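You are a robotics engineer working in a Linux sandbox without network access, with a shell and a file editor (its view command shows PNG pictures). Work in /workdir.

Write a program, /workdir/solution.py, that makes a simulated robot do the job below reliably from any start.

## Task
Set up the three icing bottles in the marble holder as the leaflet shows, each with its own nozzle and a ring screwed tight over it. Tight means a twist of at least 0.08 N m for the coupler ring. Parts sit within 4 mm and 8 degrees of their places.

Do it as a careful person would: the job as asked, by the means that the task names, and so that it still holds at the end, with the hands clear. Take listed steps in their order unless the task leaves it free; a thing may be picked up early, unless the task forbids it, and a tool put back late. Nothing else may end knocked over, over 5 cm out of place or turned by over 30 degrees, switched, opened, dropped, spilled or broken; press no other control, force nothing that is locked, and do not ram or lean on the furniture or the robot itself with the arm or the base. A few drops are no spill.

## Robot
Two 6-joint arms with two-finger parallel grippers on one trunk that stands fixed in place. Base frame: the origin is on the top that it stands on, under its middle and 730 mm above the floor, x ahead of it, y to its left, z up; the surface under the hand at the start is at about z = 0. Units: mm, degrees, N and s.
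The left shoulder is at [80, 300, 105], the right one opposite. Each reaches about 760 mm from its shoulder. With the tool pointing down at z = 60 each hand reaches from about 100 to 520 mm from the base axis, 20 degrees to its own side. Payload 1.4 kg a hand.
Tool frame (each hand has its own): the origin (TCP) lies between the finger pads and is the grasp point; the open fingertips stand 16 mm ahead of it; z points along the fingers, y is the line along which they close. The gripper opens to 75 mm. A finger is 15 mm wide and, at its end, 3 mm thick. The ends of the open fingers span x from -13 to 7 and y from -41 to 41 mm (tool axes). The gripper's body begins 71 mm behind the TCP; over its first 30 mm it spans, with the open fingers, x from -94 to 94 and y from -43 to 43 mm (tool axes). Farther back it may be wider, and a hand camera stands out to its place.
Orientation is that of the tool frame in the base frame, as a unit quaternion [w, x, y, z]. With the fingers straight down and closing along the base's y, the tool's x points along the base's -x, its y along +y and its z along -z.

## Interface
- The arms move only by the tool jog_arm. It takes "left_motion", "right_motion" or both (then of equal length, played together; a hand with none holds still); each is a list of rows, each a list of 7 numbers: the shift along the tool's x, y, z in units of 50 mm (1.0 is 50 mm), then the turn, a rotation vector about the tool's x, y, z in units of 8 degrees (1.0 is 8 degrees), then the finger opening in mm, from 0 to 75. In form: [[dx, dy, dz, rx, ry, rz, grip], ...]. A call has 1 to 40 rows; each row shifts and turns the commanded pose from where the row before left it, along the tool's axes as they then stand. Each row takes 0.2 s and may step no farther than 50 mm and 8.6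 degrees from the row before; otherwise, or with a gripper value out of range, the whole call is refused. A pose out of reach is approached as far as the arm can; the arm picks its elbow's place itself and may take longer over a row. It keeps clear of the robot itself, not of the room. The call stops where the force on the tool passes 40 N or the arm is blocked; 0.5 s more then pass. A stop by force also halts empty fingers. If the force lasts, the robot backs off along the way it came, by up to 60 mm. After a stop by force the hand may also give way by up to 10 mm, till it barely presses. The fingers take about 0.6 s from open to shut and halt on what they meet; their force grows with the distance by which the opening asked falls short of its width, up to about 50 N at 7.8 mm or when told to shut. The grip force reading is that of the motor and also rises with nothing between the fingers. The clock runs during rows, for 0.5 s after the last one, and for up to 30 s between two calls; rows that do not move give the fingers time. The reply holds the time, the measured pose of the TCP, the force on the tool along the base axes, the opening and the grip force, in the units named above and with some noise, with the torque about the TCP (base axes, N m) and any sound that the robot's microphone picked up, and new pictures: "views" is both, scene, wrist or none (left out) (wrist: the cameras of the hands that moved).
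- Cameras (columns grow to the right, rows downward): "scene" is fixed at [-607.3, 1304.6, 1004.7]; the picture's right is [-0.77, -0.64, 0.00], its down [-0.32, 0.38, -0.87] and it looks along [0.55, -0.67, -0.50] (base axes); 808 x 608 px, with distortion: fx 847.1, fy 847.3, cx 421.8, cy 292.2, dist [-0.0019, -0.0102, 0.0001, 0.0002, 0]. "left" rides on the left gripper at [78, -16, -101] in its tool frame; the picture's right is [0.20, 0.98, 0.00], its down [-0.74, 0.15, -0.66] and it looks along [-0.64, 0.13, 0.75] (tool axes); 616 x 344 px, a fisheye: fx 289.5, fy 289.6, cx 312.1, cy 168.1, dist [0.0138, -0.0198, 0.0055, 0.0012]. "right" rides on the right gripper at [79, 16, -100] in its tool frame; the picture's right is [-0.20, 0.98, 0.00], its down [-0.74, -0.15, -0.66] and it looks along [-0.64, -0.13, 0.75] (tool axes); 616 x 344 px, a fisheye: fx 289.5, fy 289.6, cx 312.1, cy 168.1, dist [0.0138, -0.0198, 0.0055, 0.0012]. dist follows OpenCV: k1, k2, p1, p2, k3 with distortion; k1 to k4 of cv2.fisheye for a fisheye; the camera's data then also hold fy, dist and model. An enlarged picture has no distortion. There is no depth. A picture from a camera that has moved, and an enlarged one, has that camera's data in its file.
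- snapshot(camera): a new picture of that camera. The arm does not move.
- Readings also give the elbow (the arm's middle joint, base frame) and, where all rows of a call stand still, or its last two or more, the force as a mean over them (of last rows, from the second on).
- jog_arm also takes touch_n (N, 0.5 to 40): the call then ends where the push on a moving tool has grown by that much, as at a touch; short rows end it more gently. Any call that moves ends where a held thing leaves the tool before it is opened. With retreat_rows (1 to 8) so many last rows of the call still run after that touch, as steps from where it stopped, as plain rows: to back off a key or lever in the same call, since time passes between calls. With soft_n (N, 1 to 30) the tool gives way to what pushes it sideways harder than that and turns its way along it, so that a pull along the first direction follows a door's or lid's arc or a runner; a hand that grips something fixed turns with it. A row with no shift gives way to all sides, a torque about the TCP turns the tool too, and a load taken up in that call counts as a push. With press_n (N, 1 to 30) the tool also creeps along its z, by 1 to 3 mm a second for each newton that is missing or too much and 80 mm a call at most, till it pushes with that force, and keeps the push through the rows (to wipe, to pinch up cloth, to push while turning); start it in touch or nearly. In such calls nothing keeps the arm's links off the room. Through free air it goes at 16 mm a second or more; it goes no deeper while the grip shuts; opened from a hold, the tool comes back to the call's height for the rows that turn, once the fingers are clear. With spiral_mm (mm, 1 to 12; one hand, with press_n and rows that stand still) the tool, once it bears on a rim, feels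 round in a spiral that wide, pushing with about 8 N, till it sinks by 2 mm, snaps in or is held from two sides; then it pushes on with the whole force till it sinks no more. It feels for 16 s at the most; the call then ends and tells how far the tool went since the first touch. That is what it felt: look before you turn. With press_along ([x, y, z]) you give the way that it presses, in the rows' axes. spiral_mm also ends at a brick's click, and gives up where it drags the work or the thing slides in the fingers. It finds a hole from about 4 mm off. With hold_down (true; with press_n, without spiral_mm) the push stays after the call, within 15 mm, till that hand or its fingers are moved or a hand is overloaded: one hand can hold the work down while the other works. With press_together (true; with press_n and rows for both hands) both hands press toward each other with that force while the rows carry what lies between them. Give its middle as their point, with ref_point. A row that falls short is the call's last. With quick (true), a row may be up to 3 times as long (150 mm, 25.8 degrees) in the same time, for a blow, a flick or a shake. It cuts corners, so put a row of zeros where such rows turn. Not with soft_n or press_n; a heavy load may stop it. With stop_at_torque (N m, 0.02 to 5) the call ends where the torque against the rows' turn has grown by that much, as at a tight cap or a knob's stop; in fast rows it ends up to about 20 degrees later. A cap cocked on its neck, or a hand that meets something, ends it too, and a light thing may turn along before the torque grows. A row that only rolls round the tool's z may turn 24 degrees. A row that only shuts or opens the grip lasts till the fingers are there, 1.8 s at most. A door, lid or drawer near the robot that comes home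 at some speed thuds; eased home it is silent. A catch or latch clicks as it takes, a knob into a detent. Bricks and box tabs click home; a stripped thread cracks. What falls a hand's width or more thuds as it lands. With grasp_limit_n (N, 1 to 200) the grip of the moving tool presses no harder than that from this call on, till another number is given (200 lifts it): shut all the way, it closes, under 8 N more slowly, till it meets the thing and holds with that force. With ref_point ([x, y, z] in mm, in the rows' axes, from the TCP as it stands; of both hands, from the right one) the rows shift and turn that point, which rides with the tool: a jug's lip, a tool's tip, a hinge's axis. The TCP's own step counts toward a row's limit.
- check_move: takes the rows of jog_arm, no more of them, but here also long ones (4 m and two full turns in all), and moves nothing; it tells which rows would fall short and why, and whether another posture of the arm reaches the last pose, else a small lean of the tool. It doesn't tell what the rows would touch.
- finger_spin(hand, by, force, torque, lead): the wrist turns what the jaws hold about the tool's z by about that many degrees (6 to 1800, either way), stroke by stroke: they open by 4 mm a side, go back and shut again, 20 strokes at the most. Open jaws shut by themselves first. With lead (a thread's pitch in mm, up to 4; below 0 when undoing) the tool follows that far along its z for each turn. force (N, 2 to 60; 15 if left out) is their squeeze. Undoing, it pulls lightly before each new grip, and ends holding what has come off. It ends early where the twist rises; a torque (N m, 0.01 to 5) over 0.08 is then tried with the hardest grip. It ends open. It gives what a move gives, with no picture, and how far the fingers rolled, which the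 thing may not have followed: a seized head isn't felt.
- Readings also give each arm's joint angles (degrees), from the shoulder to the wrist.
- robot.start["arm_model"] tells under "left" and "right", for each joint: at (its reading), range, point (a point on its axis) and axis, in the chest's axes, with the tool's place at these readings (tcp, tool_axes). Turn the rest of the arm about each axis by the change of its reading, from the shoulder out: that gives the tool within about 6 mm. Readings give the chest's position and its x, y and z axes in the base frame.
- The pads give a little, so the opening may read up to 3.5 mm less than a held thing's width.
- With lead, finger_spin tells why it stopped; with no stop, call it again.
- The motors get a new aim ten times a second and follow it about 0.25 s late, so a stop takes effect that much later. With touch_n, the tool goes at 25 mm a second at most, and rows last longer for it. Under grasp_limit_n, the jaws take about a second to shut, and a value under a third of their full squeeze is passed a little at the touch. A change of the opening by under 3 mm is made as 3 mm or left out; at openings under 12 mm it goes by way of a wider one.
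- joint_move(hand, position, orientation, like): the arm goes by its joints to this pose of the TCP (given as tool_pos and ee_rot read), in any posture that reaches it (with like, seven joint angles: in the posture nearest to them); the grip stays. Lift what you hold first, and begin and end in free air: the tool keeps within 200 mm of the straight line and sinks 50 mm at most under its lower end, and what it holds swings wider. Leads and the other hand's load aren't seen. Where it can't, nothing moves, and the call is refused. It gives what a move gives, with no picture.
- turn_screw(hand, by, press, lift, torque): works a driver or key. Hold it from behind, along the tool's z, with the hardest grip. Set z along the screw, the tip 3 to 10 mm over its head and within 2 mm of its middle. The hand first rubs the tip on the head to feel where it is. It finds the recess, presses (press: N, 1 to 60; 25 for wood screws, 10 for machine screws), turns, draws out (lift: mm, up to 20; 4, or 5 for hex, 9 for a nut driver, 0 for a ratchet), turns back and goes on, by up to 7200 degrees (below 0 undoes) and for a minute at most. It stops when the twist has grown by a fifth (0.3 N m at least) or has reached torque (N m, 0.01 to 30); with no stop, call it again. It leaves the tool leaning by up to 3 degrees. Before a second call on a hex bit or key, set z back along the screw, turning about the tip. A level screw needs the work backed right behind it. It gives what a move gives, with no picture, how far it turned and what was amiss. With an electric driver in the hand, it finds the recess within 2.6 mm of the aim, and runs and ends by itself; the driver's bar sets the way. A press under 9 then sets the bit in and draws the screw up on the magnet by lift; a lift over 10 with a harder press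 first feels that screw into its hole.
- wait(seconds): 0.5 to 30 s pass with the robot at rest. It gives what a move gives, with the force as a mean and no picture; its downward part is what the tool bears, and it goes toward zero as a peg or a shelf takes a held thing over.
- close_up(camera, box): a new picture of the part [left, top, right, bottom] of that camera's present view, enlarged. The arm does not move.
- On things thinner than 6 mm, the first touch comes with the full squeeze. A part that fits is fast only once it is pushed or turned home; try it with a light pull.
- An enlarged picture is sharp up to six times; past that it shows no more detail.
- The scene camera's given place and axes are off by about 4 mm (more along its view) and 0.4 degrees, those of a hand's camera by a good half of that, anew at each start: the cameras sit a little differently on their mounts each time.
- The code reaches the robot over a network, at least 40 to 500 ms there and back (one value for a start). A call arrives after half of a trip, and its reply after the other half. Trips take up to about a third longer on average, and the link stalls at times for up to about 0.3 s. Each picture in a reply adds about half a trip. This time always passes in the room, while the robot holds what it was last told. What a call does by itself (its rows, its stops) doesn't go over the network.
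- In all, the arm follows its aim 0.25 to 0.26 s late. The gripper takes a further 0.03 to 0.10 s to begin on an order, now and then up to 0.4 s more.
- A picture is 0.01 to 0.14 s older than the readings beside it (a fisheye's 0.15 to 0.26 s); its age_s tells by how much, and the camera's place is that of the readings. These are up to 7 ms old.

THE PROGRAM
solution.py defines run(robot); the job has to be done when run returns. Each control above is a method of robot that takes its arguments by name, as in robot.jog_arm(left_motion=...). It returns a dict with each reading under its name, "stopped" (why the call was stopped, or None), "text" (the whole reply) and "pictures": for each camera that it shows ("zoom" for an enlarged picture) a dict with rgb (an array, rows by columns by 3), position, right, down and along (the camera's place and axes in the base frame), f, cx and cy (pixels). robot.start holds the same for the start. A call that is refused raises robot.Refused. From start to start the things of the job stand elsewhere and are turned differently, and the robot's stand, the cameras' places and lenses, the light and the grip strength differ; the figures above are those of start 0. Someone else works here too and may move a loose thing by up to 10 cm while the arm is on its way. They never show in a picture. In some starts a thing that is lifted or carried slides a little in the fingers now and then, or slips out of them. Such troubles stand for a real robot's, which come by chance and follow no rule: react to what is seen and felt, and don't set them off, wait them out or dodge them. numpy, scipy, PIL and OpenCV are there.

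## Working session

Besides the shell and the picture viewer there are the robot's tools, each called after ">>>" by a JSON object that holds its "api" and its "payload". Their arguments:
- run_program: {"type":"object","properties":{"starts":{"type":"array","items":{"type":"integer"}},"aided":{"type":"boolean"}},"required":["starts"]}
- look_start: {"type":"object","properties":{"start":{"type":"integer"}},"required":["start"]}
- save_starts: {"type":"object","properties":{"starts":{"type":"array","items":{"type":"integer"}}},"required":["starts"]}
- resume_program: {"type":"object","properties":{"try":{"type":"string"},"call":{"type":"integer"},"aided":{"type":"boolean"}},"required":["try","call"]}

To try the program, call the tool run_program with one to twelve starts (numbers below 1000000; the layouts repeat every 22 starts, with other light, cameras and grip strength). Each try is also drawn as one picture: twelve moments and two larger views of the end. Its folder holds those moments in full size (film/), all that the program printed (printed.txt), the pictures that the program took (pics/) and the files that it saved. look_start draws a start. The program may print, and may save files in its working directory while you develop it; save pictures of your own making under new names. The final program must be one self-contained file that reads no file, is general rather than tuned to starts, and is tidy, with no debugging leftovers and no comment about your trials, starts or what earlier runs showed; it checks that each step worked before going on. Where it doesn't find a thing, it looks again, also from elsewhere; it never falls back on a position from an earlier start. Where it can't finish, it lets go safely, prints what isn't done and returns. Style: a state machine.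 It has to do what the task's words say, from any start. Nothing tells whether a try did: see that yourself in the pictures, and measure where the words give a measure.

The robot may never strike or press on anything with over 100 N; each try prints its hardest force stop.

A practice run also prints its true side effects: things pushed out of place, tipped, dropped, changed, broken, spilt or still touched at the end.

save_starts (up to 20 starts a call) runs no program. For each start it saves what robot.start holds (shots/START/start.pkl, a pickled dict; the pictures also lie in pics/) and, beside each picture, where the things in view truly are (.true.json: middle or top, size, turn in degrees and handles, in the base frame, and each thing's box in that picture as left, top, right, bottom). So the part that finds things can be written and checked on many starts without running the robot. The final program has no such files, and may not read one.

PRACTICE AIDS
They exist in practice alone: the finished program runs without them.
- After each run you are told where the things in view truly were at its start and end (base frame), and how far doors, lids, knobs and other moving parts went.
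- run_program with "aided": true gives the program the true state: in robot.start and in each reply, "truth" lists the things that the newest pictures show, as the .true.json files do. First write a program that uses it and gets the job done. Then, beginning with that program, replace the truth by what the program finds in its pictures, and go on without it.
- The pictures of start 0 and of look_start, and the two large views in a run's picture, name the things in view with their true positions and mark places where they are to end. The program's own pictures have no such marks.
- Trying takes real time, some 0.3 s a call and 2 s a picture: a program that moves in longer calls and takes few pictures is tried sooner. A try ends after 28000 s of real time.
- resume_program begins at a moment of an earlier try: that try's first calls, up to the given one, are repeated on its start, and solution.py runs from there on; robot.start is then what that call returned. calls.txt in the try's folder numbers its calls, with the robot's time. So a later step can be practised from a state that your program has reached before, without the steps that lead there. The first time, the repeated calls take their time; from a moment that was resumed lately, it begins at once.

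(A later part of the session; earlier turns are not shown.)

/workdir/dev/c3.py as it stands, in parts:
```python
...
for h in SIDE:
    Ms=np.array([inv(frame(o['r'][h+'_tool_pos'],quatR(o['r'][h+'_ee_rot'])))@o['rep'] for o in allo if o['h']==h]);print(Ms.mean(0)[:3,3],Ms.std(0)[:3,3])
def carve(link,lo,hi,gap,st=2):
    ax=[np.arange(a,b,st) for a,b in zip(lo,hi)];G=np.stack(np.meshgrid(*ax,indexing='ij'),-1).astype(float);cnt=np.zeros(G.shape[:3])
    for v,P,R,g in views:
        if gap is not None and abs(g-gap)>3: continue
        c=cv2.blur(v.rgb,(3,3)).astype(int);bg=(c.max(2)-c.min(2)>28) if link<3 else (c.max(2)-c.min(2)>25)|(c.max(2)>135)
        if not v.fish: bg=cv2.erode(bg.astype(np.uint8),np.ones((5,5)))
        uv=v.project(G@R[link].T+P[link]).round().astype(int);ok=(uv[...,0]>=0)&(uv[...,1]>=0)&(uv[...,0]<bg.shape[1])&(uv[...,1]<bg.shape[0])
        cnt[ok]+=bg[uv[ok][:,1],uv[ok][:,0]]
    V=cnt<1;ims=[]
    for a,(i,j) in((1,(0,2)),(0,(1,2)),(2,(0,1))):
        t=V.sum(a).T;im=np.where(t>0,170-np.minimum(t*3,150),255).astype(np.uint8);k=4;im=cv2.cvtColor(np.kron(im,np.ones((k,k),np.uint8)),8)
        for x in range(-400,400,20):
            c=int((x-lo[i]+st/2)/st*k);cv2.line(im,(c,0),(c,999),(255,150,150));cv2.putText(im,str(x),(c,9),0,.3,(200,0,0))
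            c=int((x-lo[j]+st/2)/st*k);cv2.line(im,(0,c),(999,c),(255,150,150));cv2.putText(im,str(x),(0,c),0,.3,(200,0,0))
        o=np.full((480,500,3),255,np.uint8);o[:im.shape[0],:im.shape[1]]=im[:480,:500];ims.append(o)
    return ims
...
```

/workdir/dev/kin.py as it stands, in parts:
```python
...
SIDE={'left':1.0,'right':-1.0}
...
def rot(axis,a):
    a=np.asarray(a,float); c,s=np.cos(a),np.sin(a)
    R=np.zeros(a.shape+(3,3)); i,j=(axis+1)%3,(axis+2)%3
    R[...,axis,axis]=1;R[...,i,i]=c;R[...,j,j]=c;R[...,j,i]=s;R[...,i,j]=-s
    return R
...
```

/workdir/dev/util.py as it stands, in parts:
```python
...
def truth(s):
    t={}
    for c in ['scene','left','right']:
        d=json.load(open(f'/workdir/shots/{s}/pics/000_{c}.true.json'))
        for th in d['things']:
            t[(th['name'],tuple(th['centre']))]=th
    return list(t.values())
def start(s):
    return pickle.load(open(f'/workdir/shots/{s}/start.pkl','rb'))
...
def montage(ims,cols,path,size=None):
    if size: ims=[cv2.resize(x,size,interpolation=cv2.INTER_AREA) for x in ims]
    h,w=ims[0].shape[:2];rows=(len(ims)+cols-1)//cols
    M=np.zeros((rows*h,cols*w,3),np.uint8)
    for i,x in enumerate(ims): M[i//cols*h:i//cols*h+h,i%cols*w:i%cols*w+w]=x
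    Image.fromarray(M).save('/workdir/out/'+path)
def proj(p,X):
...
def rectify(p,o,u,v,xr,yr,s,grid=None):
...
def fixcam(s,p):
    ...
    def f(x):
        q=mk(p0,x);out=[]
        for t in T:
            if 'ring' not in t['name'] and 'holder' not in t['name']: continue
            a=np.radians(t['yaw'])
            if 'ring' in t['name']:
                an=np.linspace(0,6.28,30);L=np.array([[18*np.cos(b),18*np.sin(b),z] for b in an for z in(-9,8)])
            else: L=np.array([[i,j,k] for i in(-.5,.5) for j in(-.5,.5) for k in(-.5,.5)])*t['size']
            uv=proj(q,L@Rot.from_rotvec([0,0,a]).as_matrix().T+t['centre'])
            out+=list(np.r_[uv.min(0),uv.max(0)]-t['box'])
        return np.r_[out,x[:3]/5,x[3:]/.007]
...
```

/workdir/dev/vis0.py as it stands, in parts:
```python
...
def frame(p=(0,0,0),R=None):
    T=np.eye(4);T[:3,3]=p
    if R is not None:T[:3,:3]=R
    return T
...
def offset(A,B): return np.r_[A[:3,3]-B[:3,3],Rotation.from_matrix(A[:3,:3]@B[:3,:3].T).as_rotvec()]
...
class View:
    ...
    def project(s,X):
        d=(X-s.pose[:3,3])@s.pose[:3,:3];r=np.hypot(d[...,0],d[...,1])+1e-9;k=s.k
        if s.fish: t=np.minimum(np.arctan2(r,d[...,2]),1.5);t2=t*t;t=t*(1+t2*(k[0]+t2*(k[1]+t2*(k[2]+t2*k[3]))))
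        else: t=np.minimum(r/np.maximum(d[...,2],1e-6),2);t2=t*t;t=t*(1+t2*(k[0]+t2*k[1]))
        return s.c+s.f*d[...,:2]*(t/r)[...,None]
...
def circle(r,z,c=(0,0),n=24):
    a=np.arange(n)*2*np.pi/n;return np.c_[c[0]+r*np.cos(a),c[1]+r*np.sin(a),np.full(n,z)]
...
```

View /workdir/out/a.png

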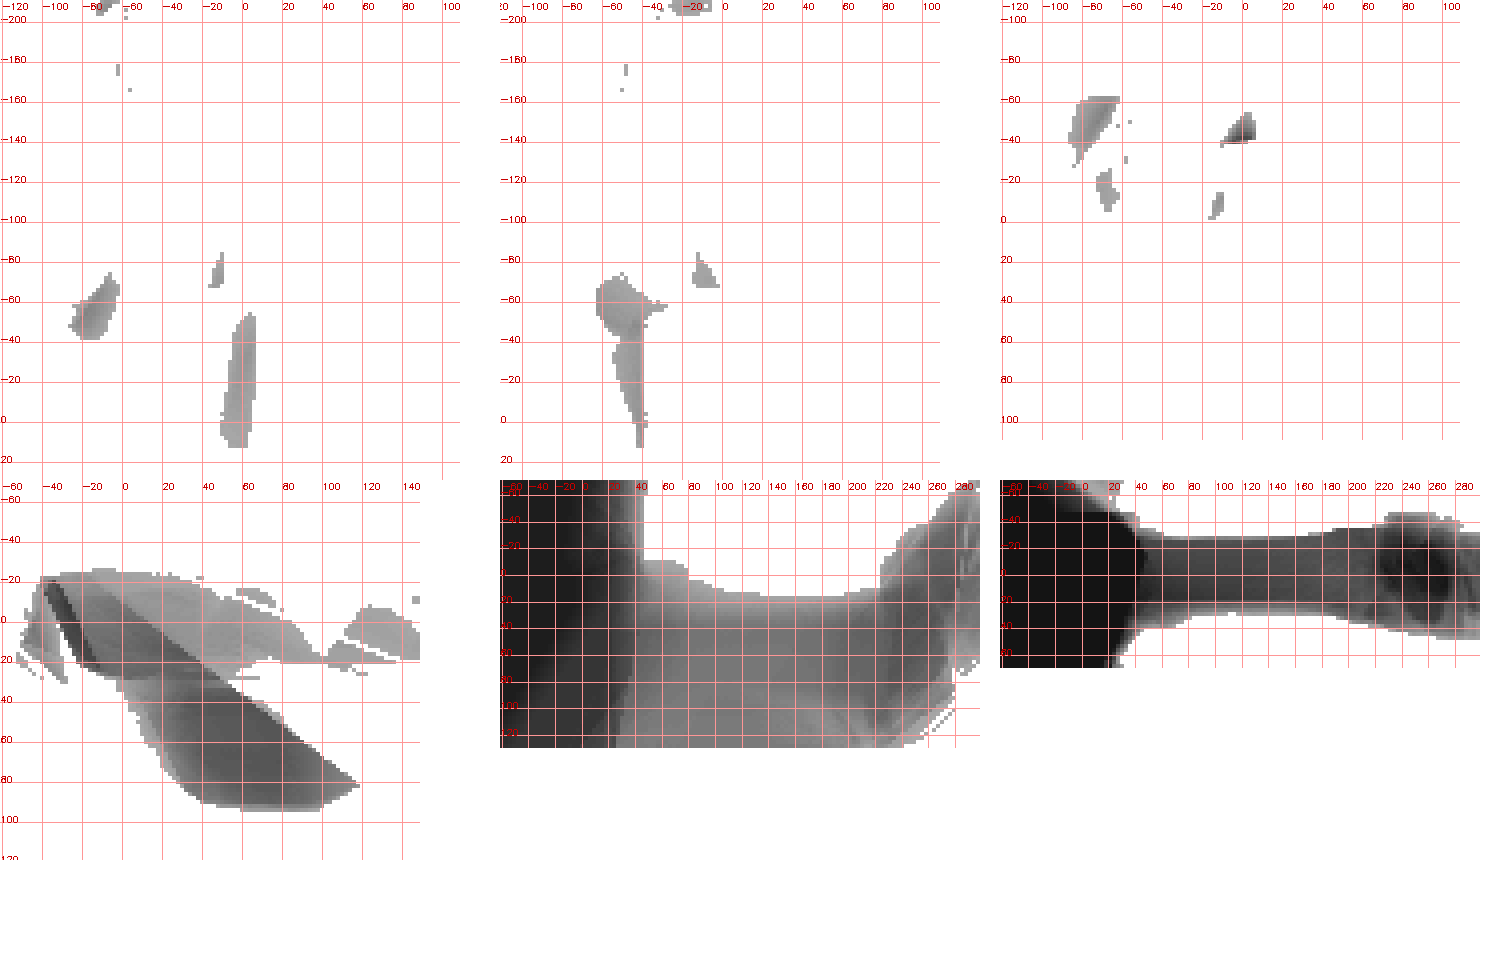

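```bash
cd /workdir/dev; python3 - <<'EOF'
s=open('c3.py').read()
s=s.replace("print(Ms.mean(0)[:3,3],Ms.std(0)[:3,3])","print(np.linalg.norm(Ms[:,:3,3]-np.median(Ms[:,:3,3],0),axis=1).round(1),np.median(Ms[:,:3,3],0))")
s=s.replace("        if gap is not None and","        if v.fish: continue\n        if gap is not None and").replace("V=cnt<1","V=cnt<2")
s=s.replace("def carve(","""for v,P,R,g in views:
    if not v.fish:
        uv=v.project(P[6]+R[6]@[-44,0,-130]).astype(int);print(v.rgb[uv[1],uv[0]],end='')
def carve(""")
open('c3.py','w').write(s)
EOF
python3 c3.py
```

```text
[ 0.02  0.02  0.07 -0.09 -0.07 -0.35  0.07  0.34] 0.20021502223585572 0.2063609518110494
[1.2 1.3 1.  1.  1.3 0.8 0.8 0.8 0.7 0.8 0.8 1.  1.2 1.6 1.2 0.5 0.6 0.6 0.9 0.7 0.9 0.9 1.  0.9 0.8 0.9 1.5 0.5 1.3 1.1 1.5 0.8 1.3 1.1 1.  1.3 1.5 0.8 1.1 1.  1.3 1.1 1.4 1.6 1.2 1.2 1.3 1.3 1.
 1.1 1.6 0.8 0.9 1.4 1.5 1.  1.5 1.1 1.3 1.4] [  77.97  -16.26 -100.56]
[0.4 0.3 0.2 0.1 0.3 0.1 0.5 0.4 0.4 0.3 0.3 0.2 0.3 0.2 0.3 0.4 0.7 0.1 0.4 0.4 0.1 0.1 0.2 0.3 0.3 0.2 0.3 0.4] [  78.28   16.19 -101.04]
[27 25 25][41 41 41][58 60 61][32 31 30][48 49 50][81 83 80][78 78 75][84 83 81][79 79 76][51 51 50][80 80 78][81 79 78][83 83 81][69 68 67][56 56 55][63 63 58][22 20 16][236 233 221][235 235 221][234 234 223][244 241 229][79 77 72][81 82 75][79 77 72][77 76 70][82 82 76][72 71 64][15 15 11][237 234 222][81 80 74]
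```

View /workdir/out/a.png

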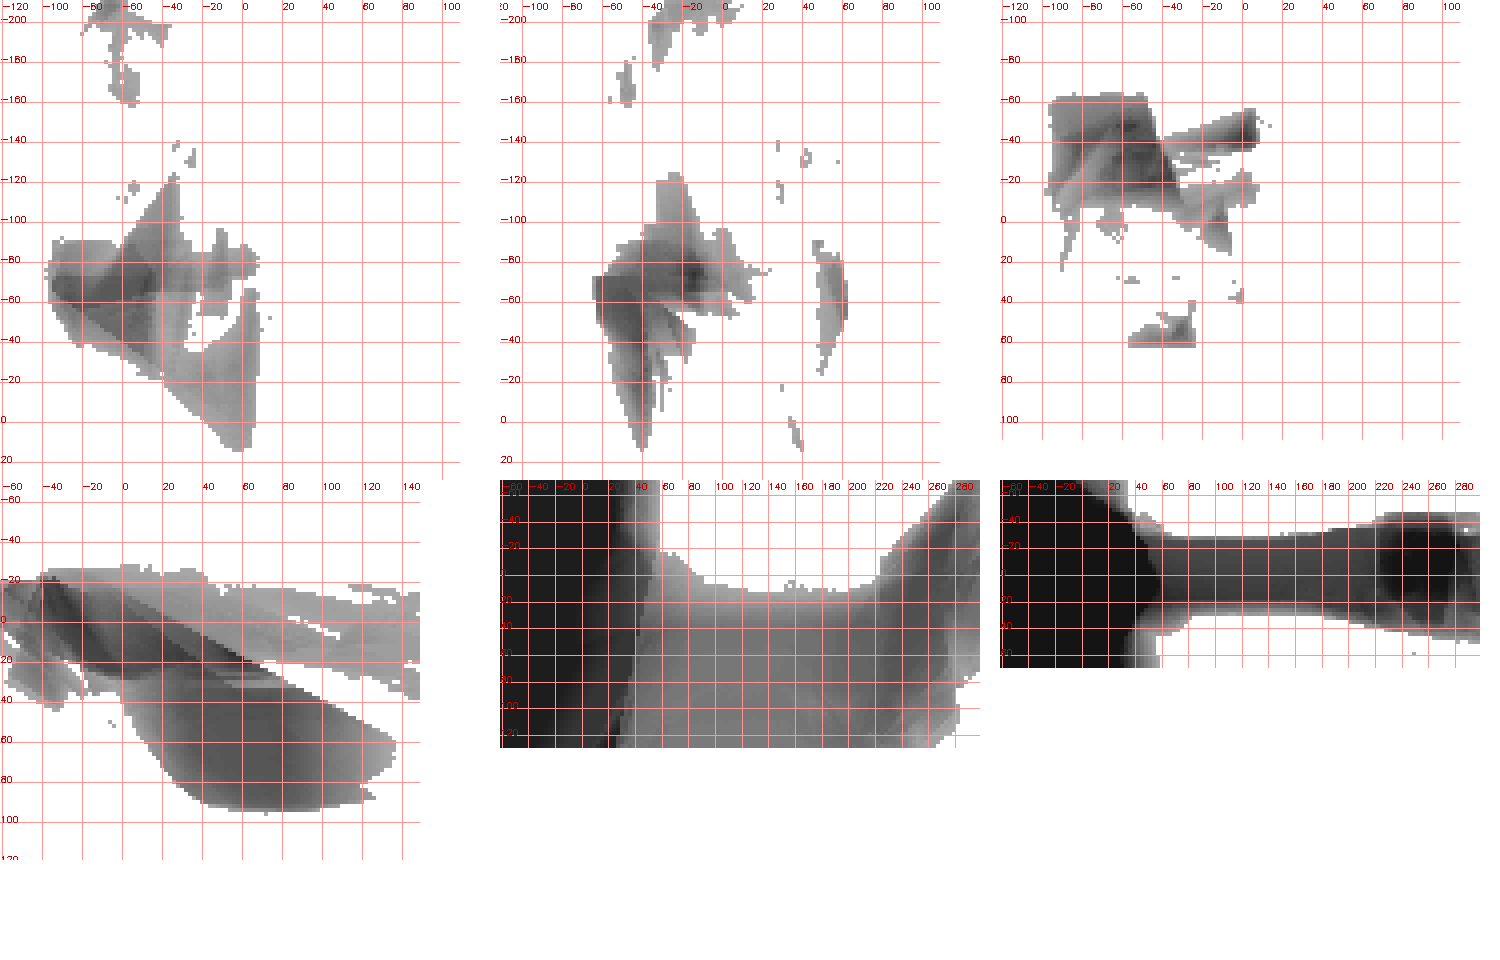

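```bash
cd /workdir/dev; python3 - <<'EOF'
s=open('c3.py').read()
s=s.replace("bg=(c.max(2)-c.min(2)>28) if link<3 else (c.max(2)-c.min(2)>25)|(c.max(2)>135)","bg=(c[...,2]-c[...,0]>22)|(c.max(2)-c.min(2)>45)").replace("V=cnt<2","V=cnt<1")
s=s.replace(";print(v.rgb[uv[1],uv[0]],end='')","").replace("print(np.linalg.norm(Ms[:,:3,3]-np.median(Ms[:,:3,3],0),axis=1).round(1),np.median(Ms[:,:3,3],0))","print(np.c_[Ms[:8,:3,3]-np.median(Ms[:,:3,3],0),np.degrees([offset(m,Ms[0])[3:] for m in Ms[:8]]),np.degrees([o['q'][3:] for o in allo if o['h']==h][:8])]) if h=='left' else 0;print(np.array2string(np.median(Ms,0)[:3],precision=4))")
open('c3.py','w').write(s)
EOF
python3 c3.py
```

```text
[ 0.02  0.02  0.07 -0.09 -0.07 -0.35  0.07  0.34] 0.20021502223585572 0.2063609518110494
[[  1.01   0.56  -0.26   0.     0.     0.    76.1  -24.   100.2 ]
 [ -0.02   1.27   0.18  -0.    -0.2   -0.02  84.4   11.4  -48.  ]
 [  0.04   0.94  -0.23  -0.09  -0.1   -0.    75.2  -20.    -3.6 ]
 [ -0.37  -0.77  -0.58   0.01  -0.13  -0.07  79.7  -45.7  -86.4 ]
 [  0.79   0.96   0.46   0.05  -0.15   0.01  80.3   14.3   38.4 ]
 [  0.1    0.79   0.13  -0.11  -0.12  -0.08  80.1   -3.6   11.  ]
 [ -0.75  -0.25  -0.24  -0.03  -0.26   0.11  65.2  -48.5  -68.5 ]
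 [ -0.34   0.6    0.39  -0.08  -0.13  -0.08  80.4   11.2  -28.5 ]]
[[   0.2024   -0.7384   -0.6432   77.9665]
 [   0.9793    0.1527    0.1328  -16.2633]
 [   0.0002   -0.6568    0.7541 -100.5589]]
[[  -0.2025   -0.7384   -0.6433   78.2786]
 [   0.9793   -0.1523   -0.1335   16.1872]
 [   0.0003   -0.6569    0.754  -101.0365]]
```

View /workdir/out/a.png

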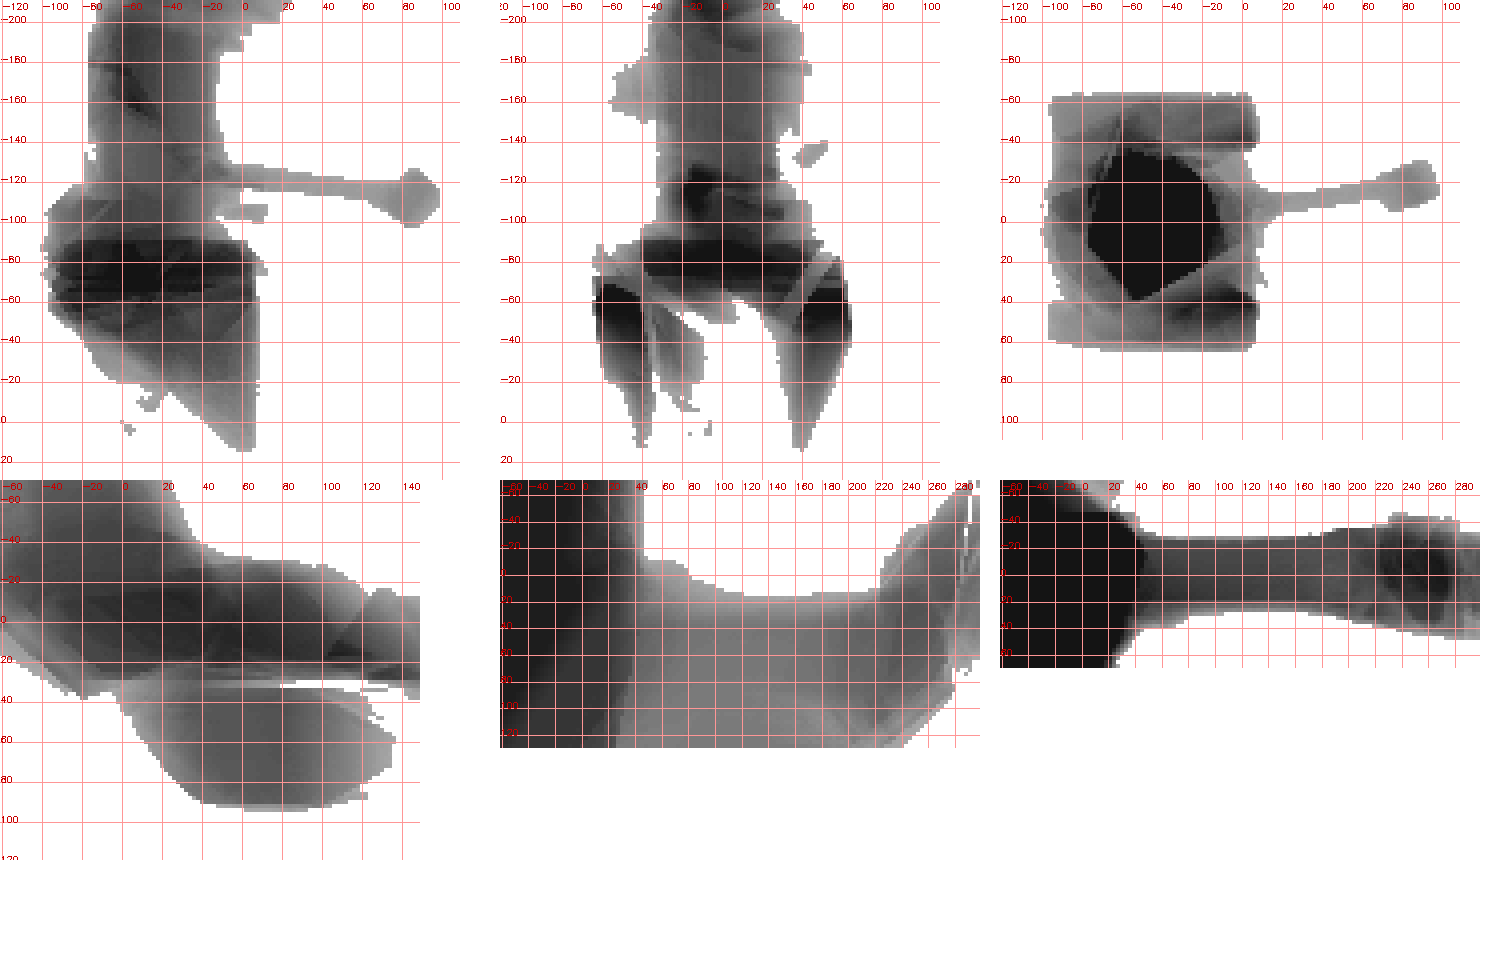

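```bash
cd /workdir/dev; cat > c4.py <<'EOF'
from util import *; from kin import *
print({s:np.round(start(s)['right_tool_pos']).tolist() for s in range(22) if abs(start(s)['right_tool_pos'][0]-396)>10 or start(s)['right_tool_pos'][2]>135})
ims=[];ov=[]
for s in range(40):
    t=[t for t in truth(s) if t['name']=='leaflet']
    if not t: continue
    t=t[0];p=fixcam(s,start(s)['pictures']['scene'])[0];R=rot(2,np.radians(t['yaw']));c=np.r_[t['centre'][:2],0]
    lo=np.array([0,-96.5,2]);hi=np.array([0,89,265.]);up=(hi-lo)/np.linalg.norm(hi-lo)
    ims.append(rectify(p,c+R@lo,R[:,0],R@up,(-80,215),(0,300),.55))
    if s in(0,3,6,17,21,22):
        im=p['rgb'].copy()
        def line(P):
            uv=proj(p,P);cv2.polylines(im,[uv.round().astype(np.int32)],False,(255,0,0),1)
        line(np.array([lo+[210,0,0],hi+[210,0,0],hi-[210,0,0],lo-[210,0,0],lo+[210,0,0],[210,96.5,0],[-210,96.5,0],lo-[210,0,0]])@R.T+c)
        line([[0,0,0],[0,0,70],[-200,0,500],[-200,0,750]])
        for y in(300,-300): line([[24,y-100,0],[96,y-100,0],[96,y+100,0],[24,y+100,0],[24,y-100,0]])
        ov.append(im)
montage(ims,10,'a.png');montage(ov,3,'b.png',(540,406))
EOF
python3 c4.py
```

```text
{2: [298.0, -243.0, 126.0], 11: [306.0, -297.0, 125.0], 14: [306.0, -296.0, 126.0], 17: [307.0, -296.0, 125.0], 19: [306.0, -297.0, 125.0]}Traceback (most recent call last):
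  File "/workdir/dev/c4.py", line 7, in <module>
    t=t[0];p=fixcam(s,start(s)['pictures']['scene'])[0];R=rot(2,np.radians(t['yaw']));c=np.r_[t['centre'][:2],0]
             ~~~~~~^^^^^^^^^^^^^^^^^^^^^^^^^^^^^^^^^
  File "/workdir/dev/util.py", line 64, in fixcam
    r=least_squares(f,np.zeros(6),loss='soft_l1');return mk(p,r.x),r
    return func(*args, **kwargs)
    vector_fun = VectorFunction(
        fun_wrapped,
    ...<6 lines>...
        workers=workers
    )
    self._update_fun()
    ~~~~~~~~~~~~~~~~^^
    self.f = self.fun_wrapped(xp_copy(self.x))
             ~~~~~~~~~~~~~~~~^^^^^^^^^^^^^^^^^
    return np.atleast_1d(self.fun(x))
                         ~~~~~~~~^^^
    return self.f(x, *self.args, **self.kwargs)
           ~~~~~~^^^^^^^^^^^^^^^^^^^^^^^^^^^^^^
  File "/workdir/dev/util.py", line 62, in f
    out+=list(np.r_[uv.min(0),uv.max(0)]-t['box'])
                                         ~^^^^^^^
KeyError: 'box'
```

View /workdir/out/a.png

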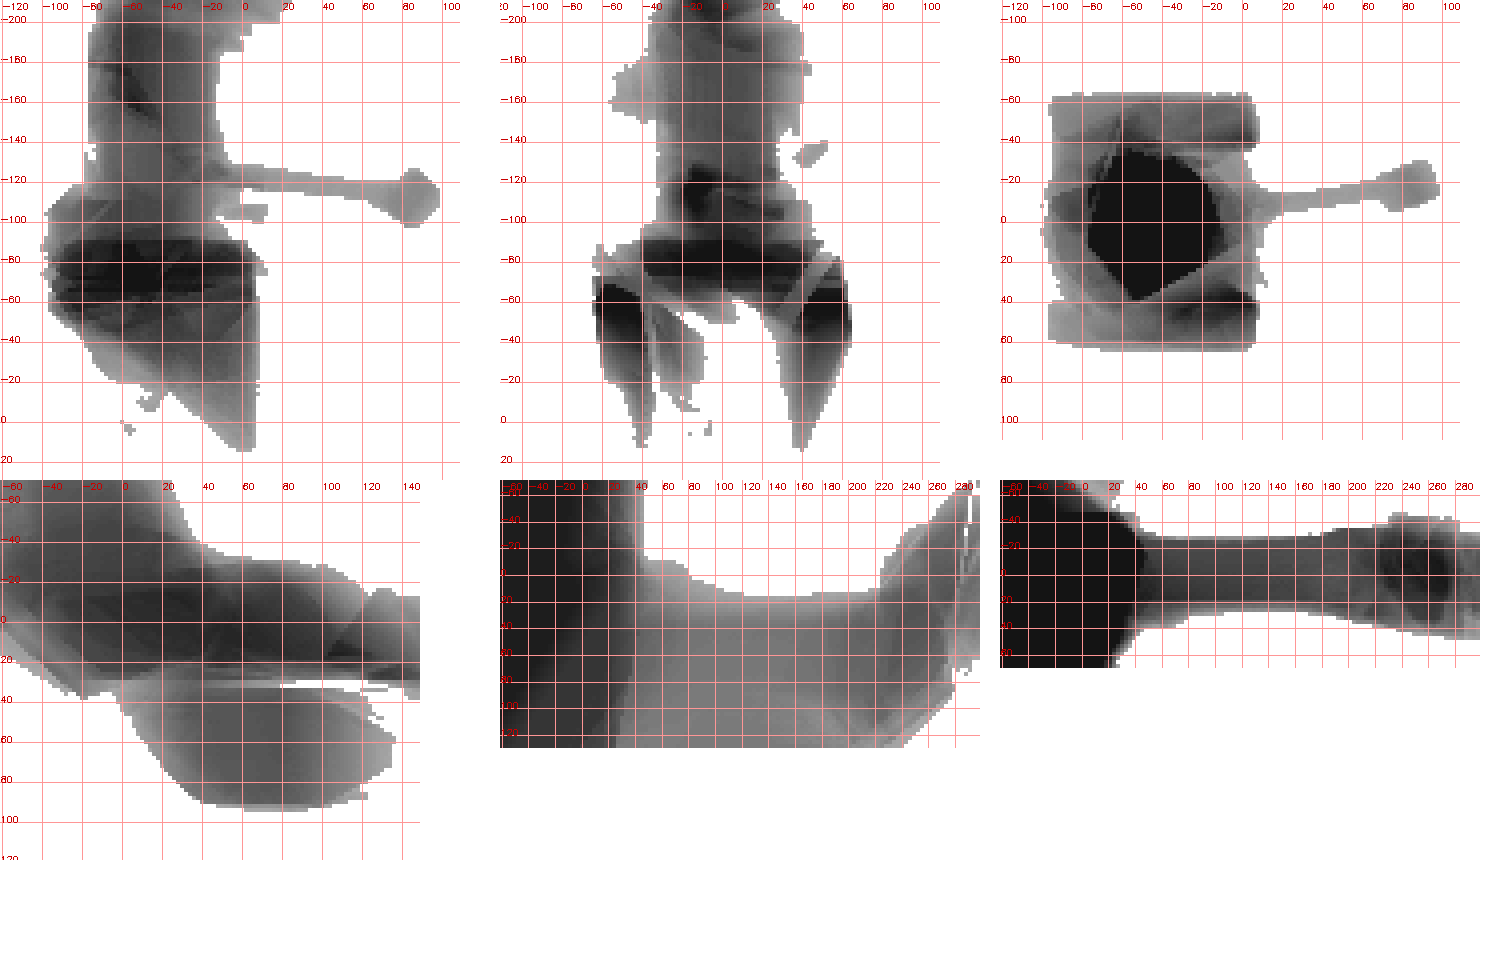

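View /workdir/out/b.png

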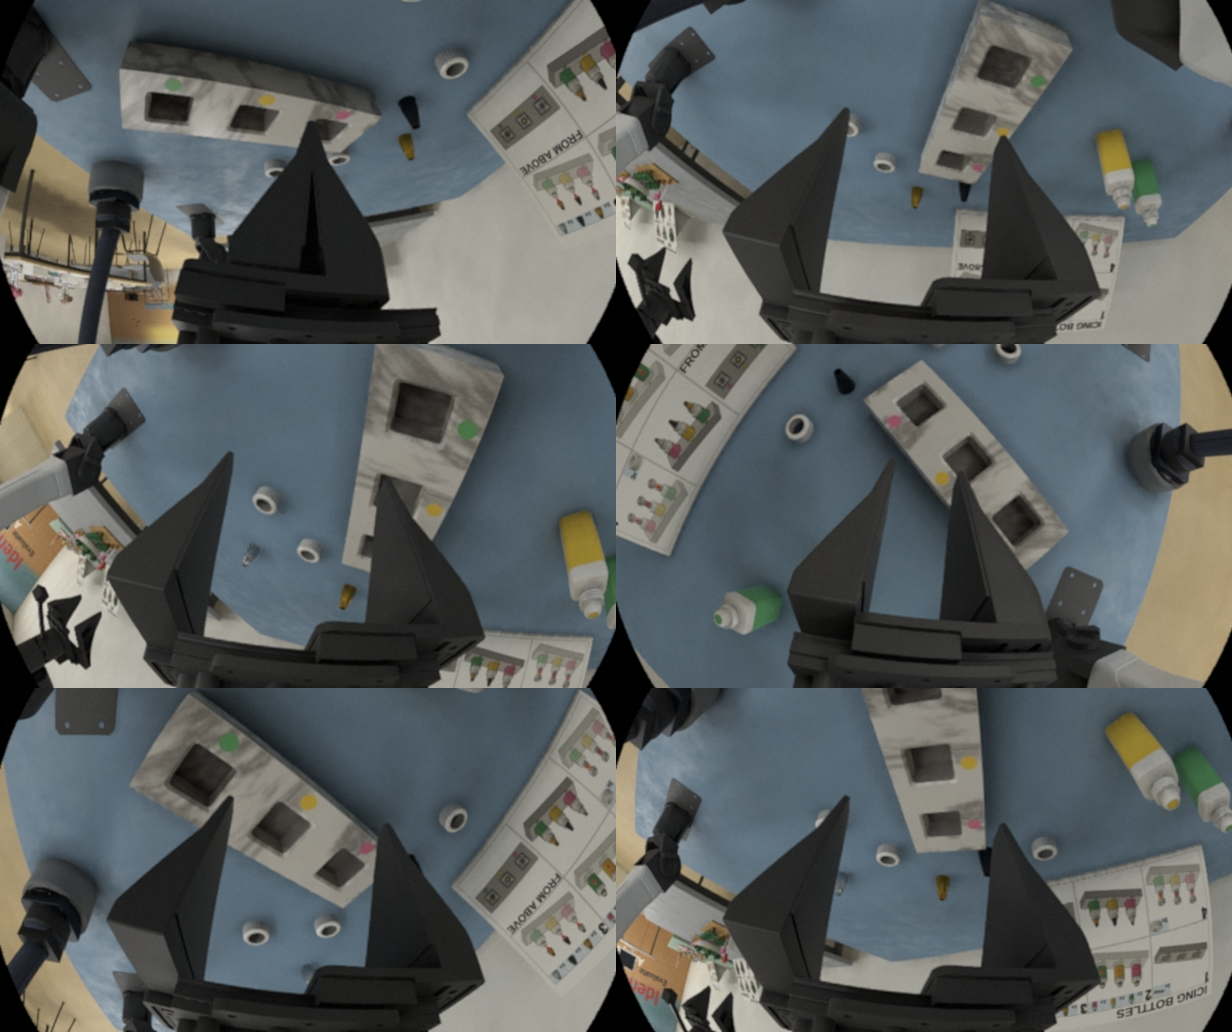

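```bash
cd /workdir/dev; rm ../out/a.png ../out/b.png; sed -i "s/if 'ring' not in t\['name'\] and 'holder' not in t\['name'\]: continue/if 'box' not in t or ('ring' not in t['name'] and 'holder' not in t['name']): continue/" util.py; python3 c4.py
```

```text
{2: [298.0, -243.0, 126.0], 11: [306.0, -297.0, 125.0], 14: [306.0, -296.0, 126.0], 17: [307.0, -296.0, 125.0], 19: [306.0, -297.0, 125.0]}
```

View /workdir/out/a.png

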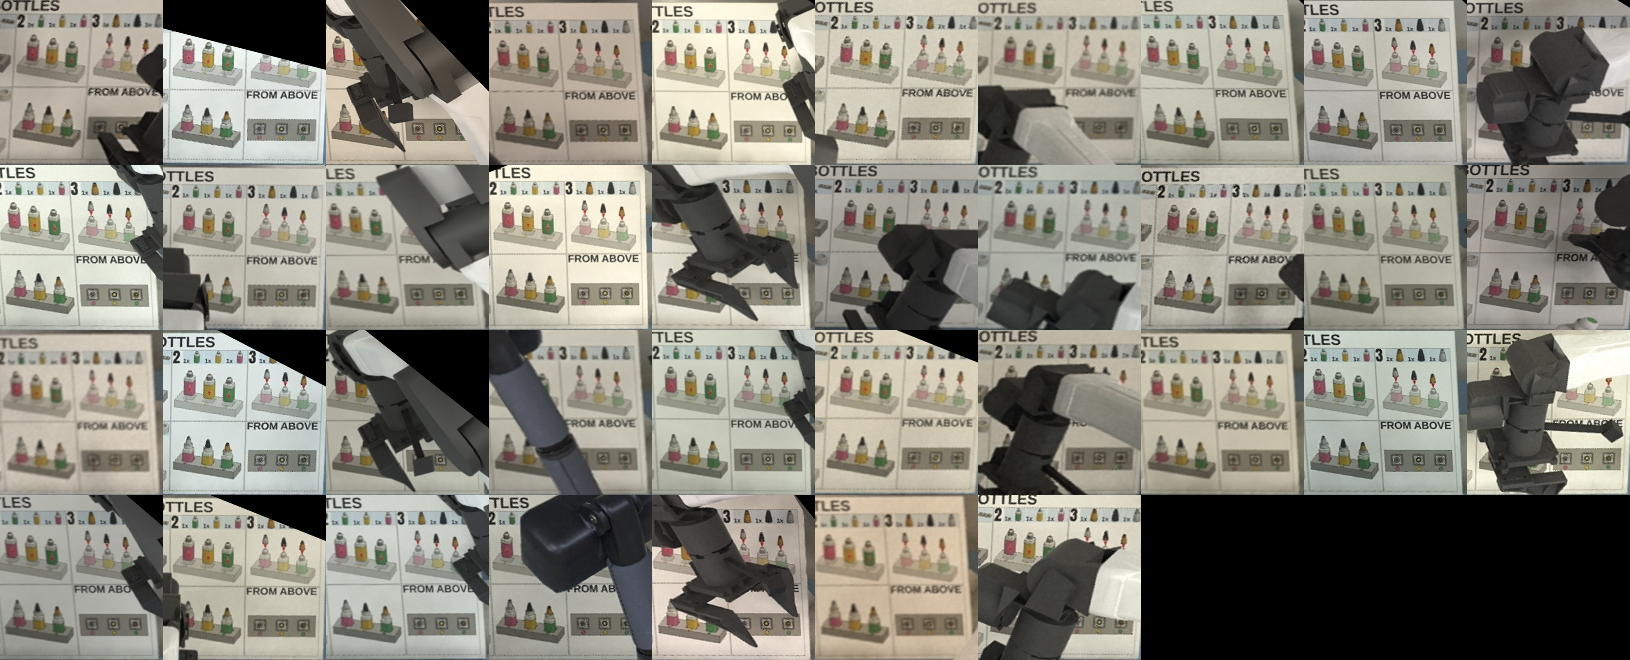

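View /workdir/out/b.png

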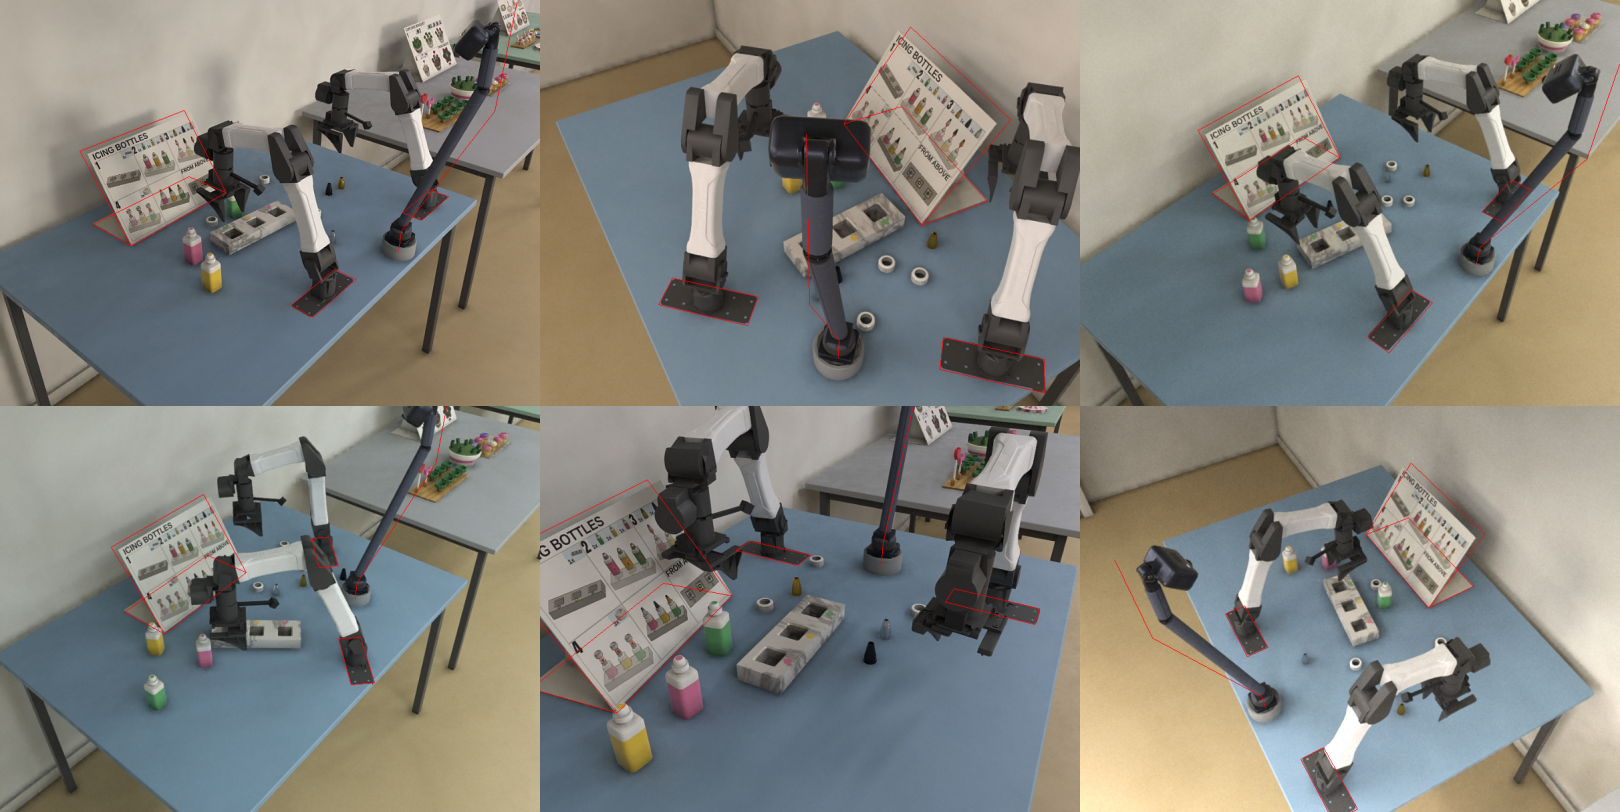

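```bash
cd /workdir/dev; rm ../out/a.png ../out/b.png; cat > c5.py <<'EOF'
from util import *; from kin import *; from vis0 import *
from scipy.optimize import least_squares
obs={0:[(724,130),(738,42),(706,60)],6:[(740,205),(765,108),(724,118)],22:[(129,317),(97,247),(137,242)]}
P={s:start(s)['pictures']['scene'] for s in obs}
for k in range(3):
    r=least_squares(lambda x:np.concatenate([proj(P[s],x)-obs[s][k] for s in obs]),[-100,0,500]);print(r.x.round(),r.fun.round())
acc=0;n=0
for s in range(40):
    d=start(s)['pictures']['left'];acc=acc+d['rgb'].astype(float);n+=1
print({(start(s)['pictures'][h]['cx'],start(s)['pictures'][h]['cy']) for s in range(40) for h in SIDE})
M=frame([78.3,-16.2,-101.0],Rotation.from_matrix([[.2024,-.7384,-.6432],[.9793,.1525,.1331],[0,-.6568,.7541]]).as_matrix())
v=View(d,M);im=(255*(acc/n/255)**.6).astype(np.uint8);np.save('../out/meanleft.npy',acc/n)
k=3;im=cv2.resize(im,None,fx=k,fy=k,interpolation=cv2.INTER_CUBIC)
V=np.array([(7,0,16),(7,3,16),(-6,0,16),(-6,3,16),(7,5,-71),(7,26,-71),(7,26,-55),(-94,26,-55),(-94,26,-71),(-94,5,-71),(-94,5,-55),(-40,20,-18),(7,0,0),(-20,0,0)],float)
for sg in(1,-1):
    for i,p in enumerate(v.project((V+[0,37.5,0])*[1,sg,1])):
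        c=tuple(((p+.5)*k).astype(int));cv2.circle(im,c,2,(255,0,0),-1);cv2.putText(im,str(i),c,0,.5,(255,255,0))
for p in v.project(np.array([(x,y,z) for x in(7,-94) for y in(-43,43) for z in(-71,-92)],float)): cv2.circle(im,tuple(((p+.5)*k).astype(int)),3,(0,255,0),-1)
Image.fromarray(im[270:,270:1560]).save('../out/a.png')
EOF
python3 c5.py
```

```text
[-165.   -4.  546.] [ 7.  8. -4. -6.  1. -3.]
[-162.   -3.  695.] [ 9.  1. -3.  1.  4. -3.]
[-116.    7.  665.] [ 6. -1. -3.  2.  2. -1.]
{(312.1, 168.1)}
```

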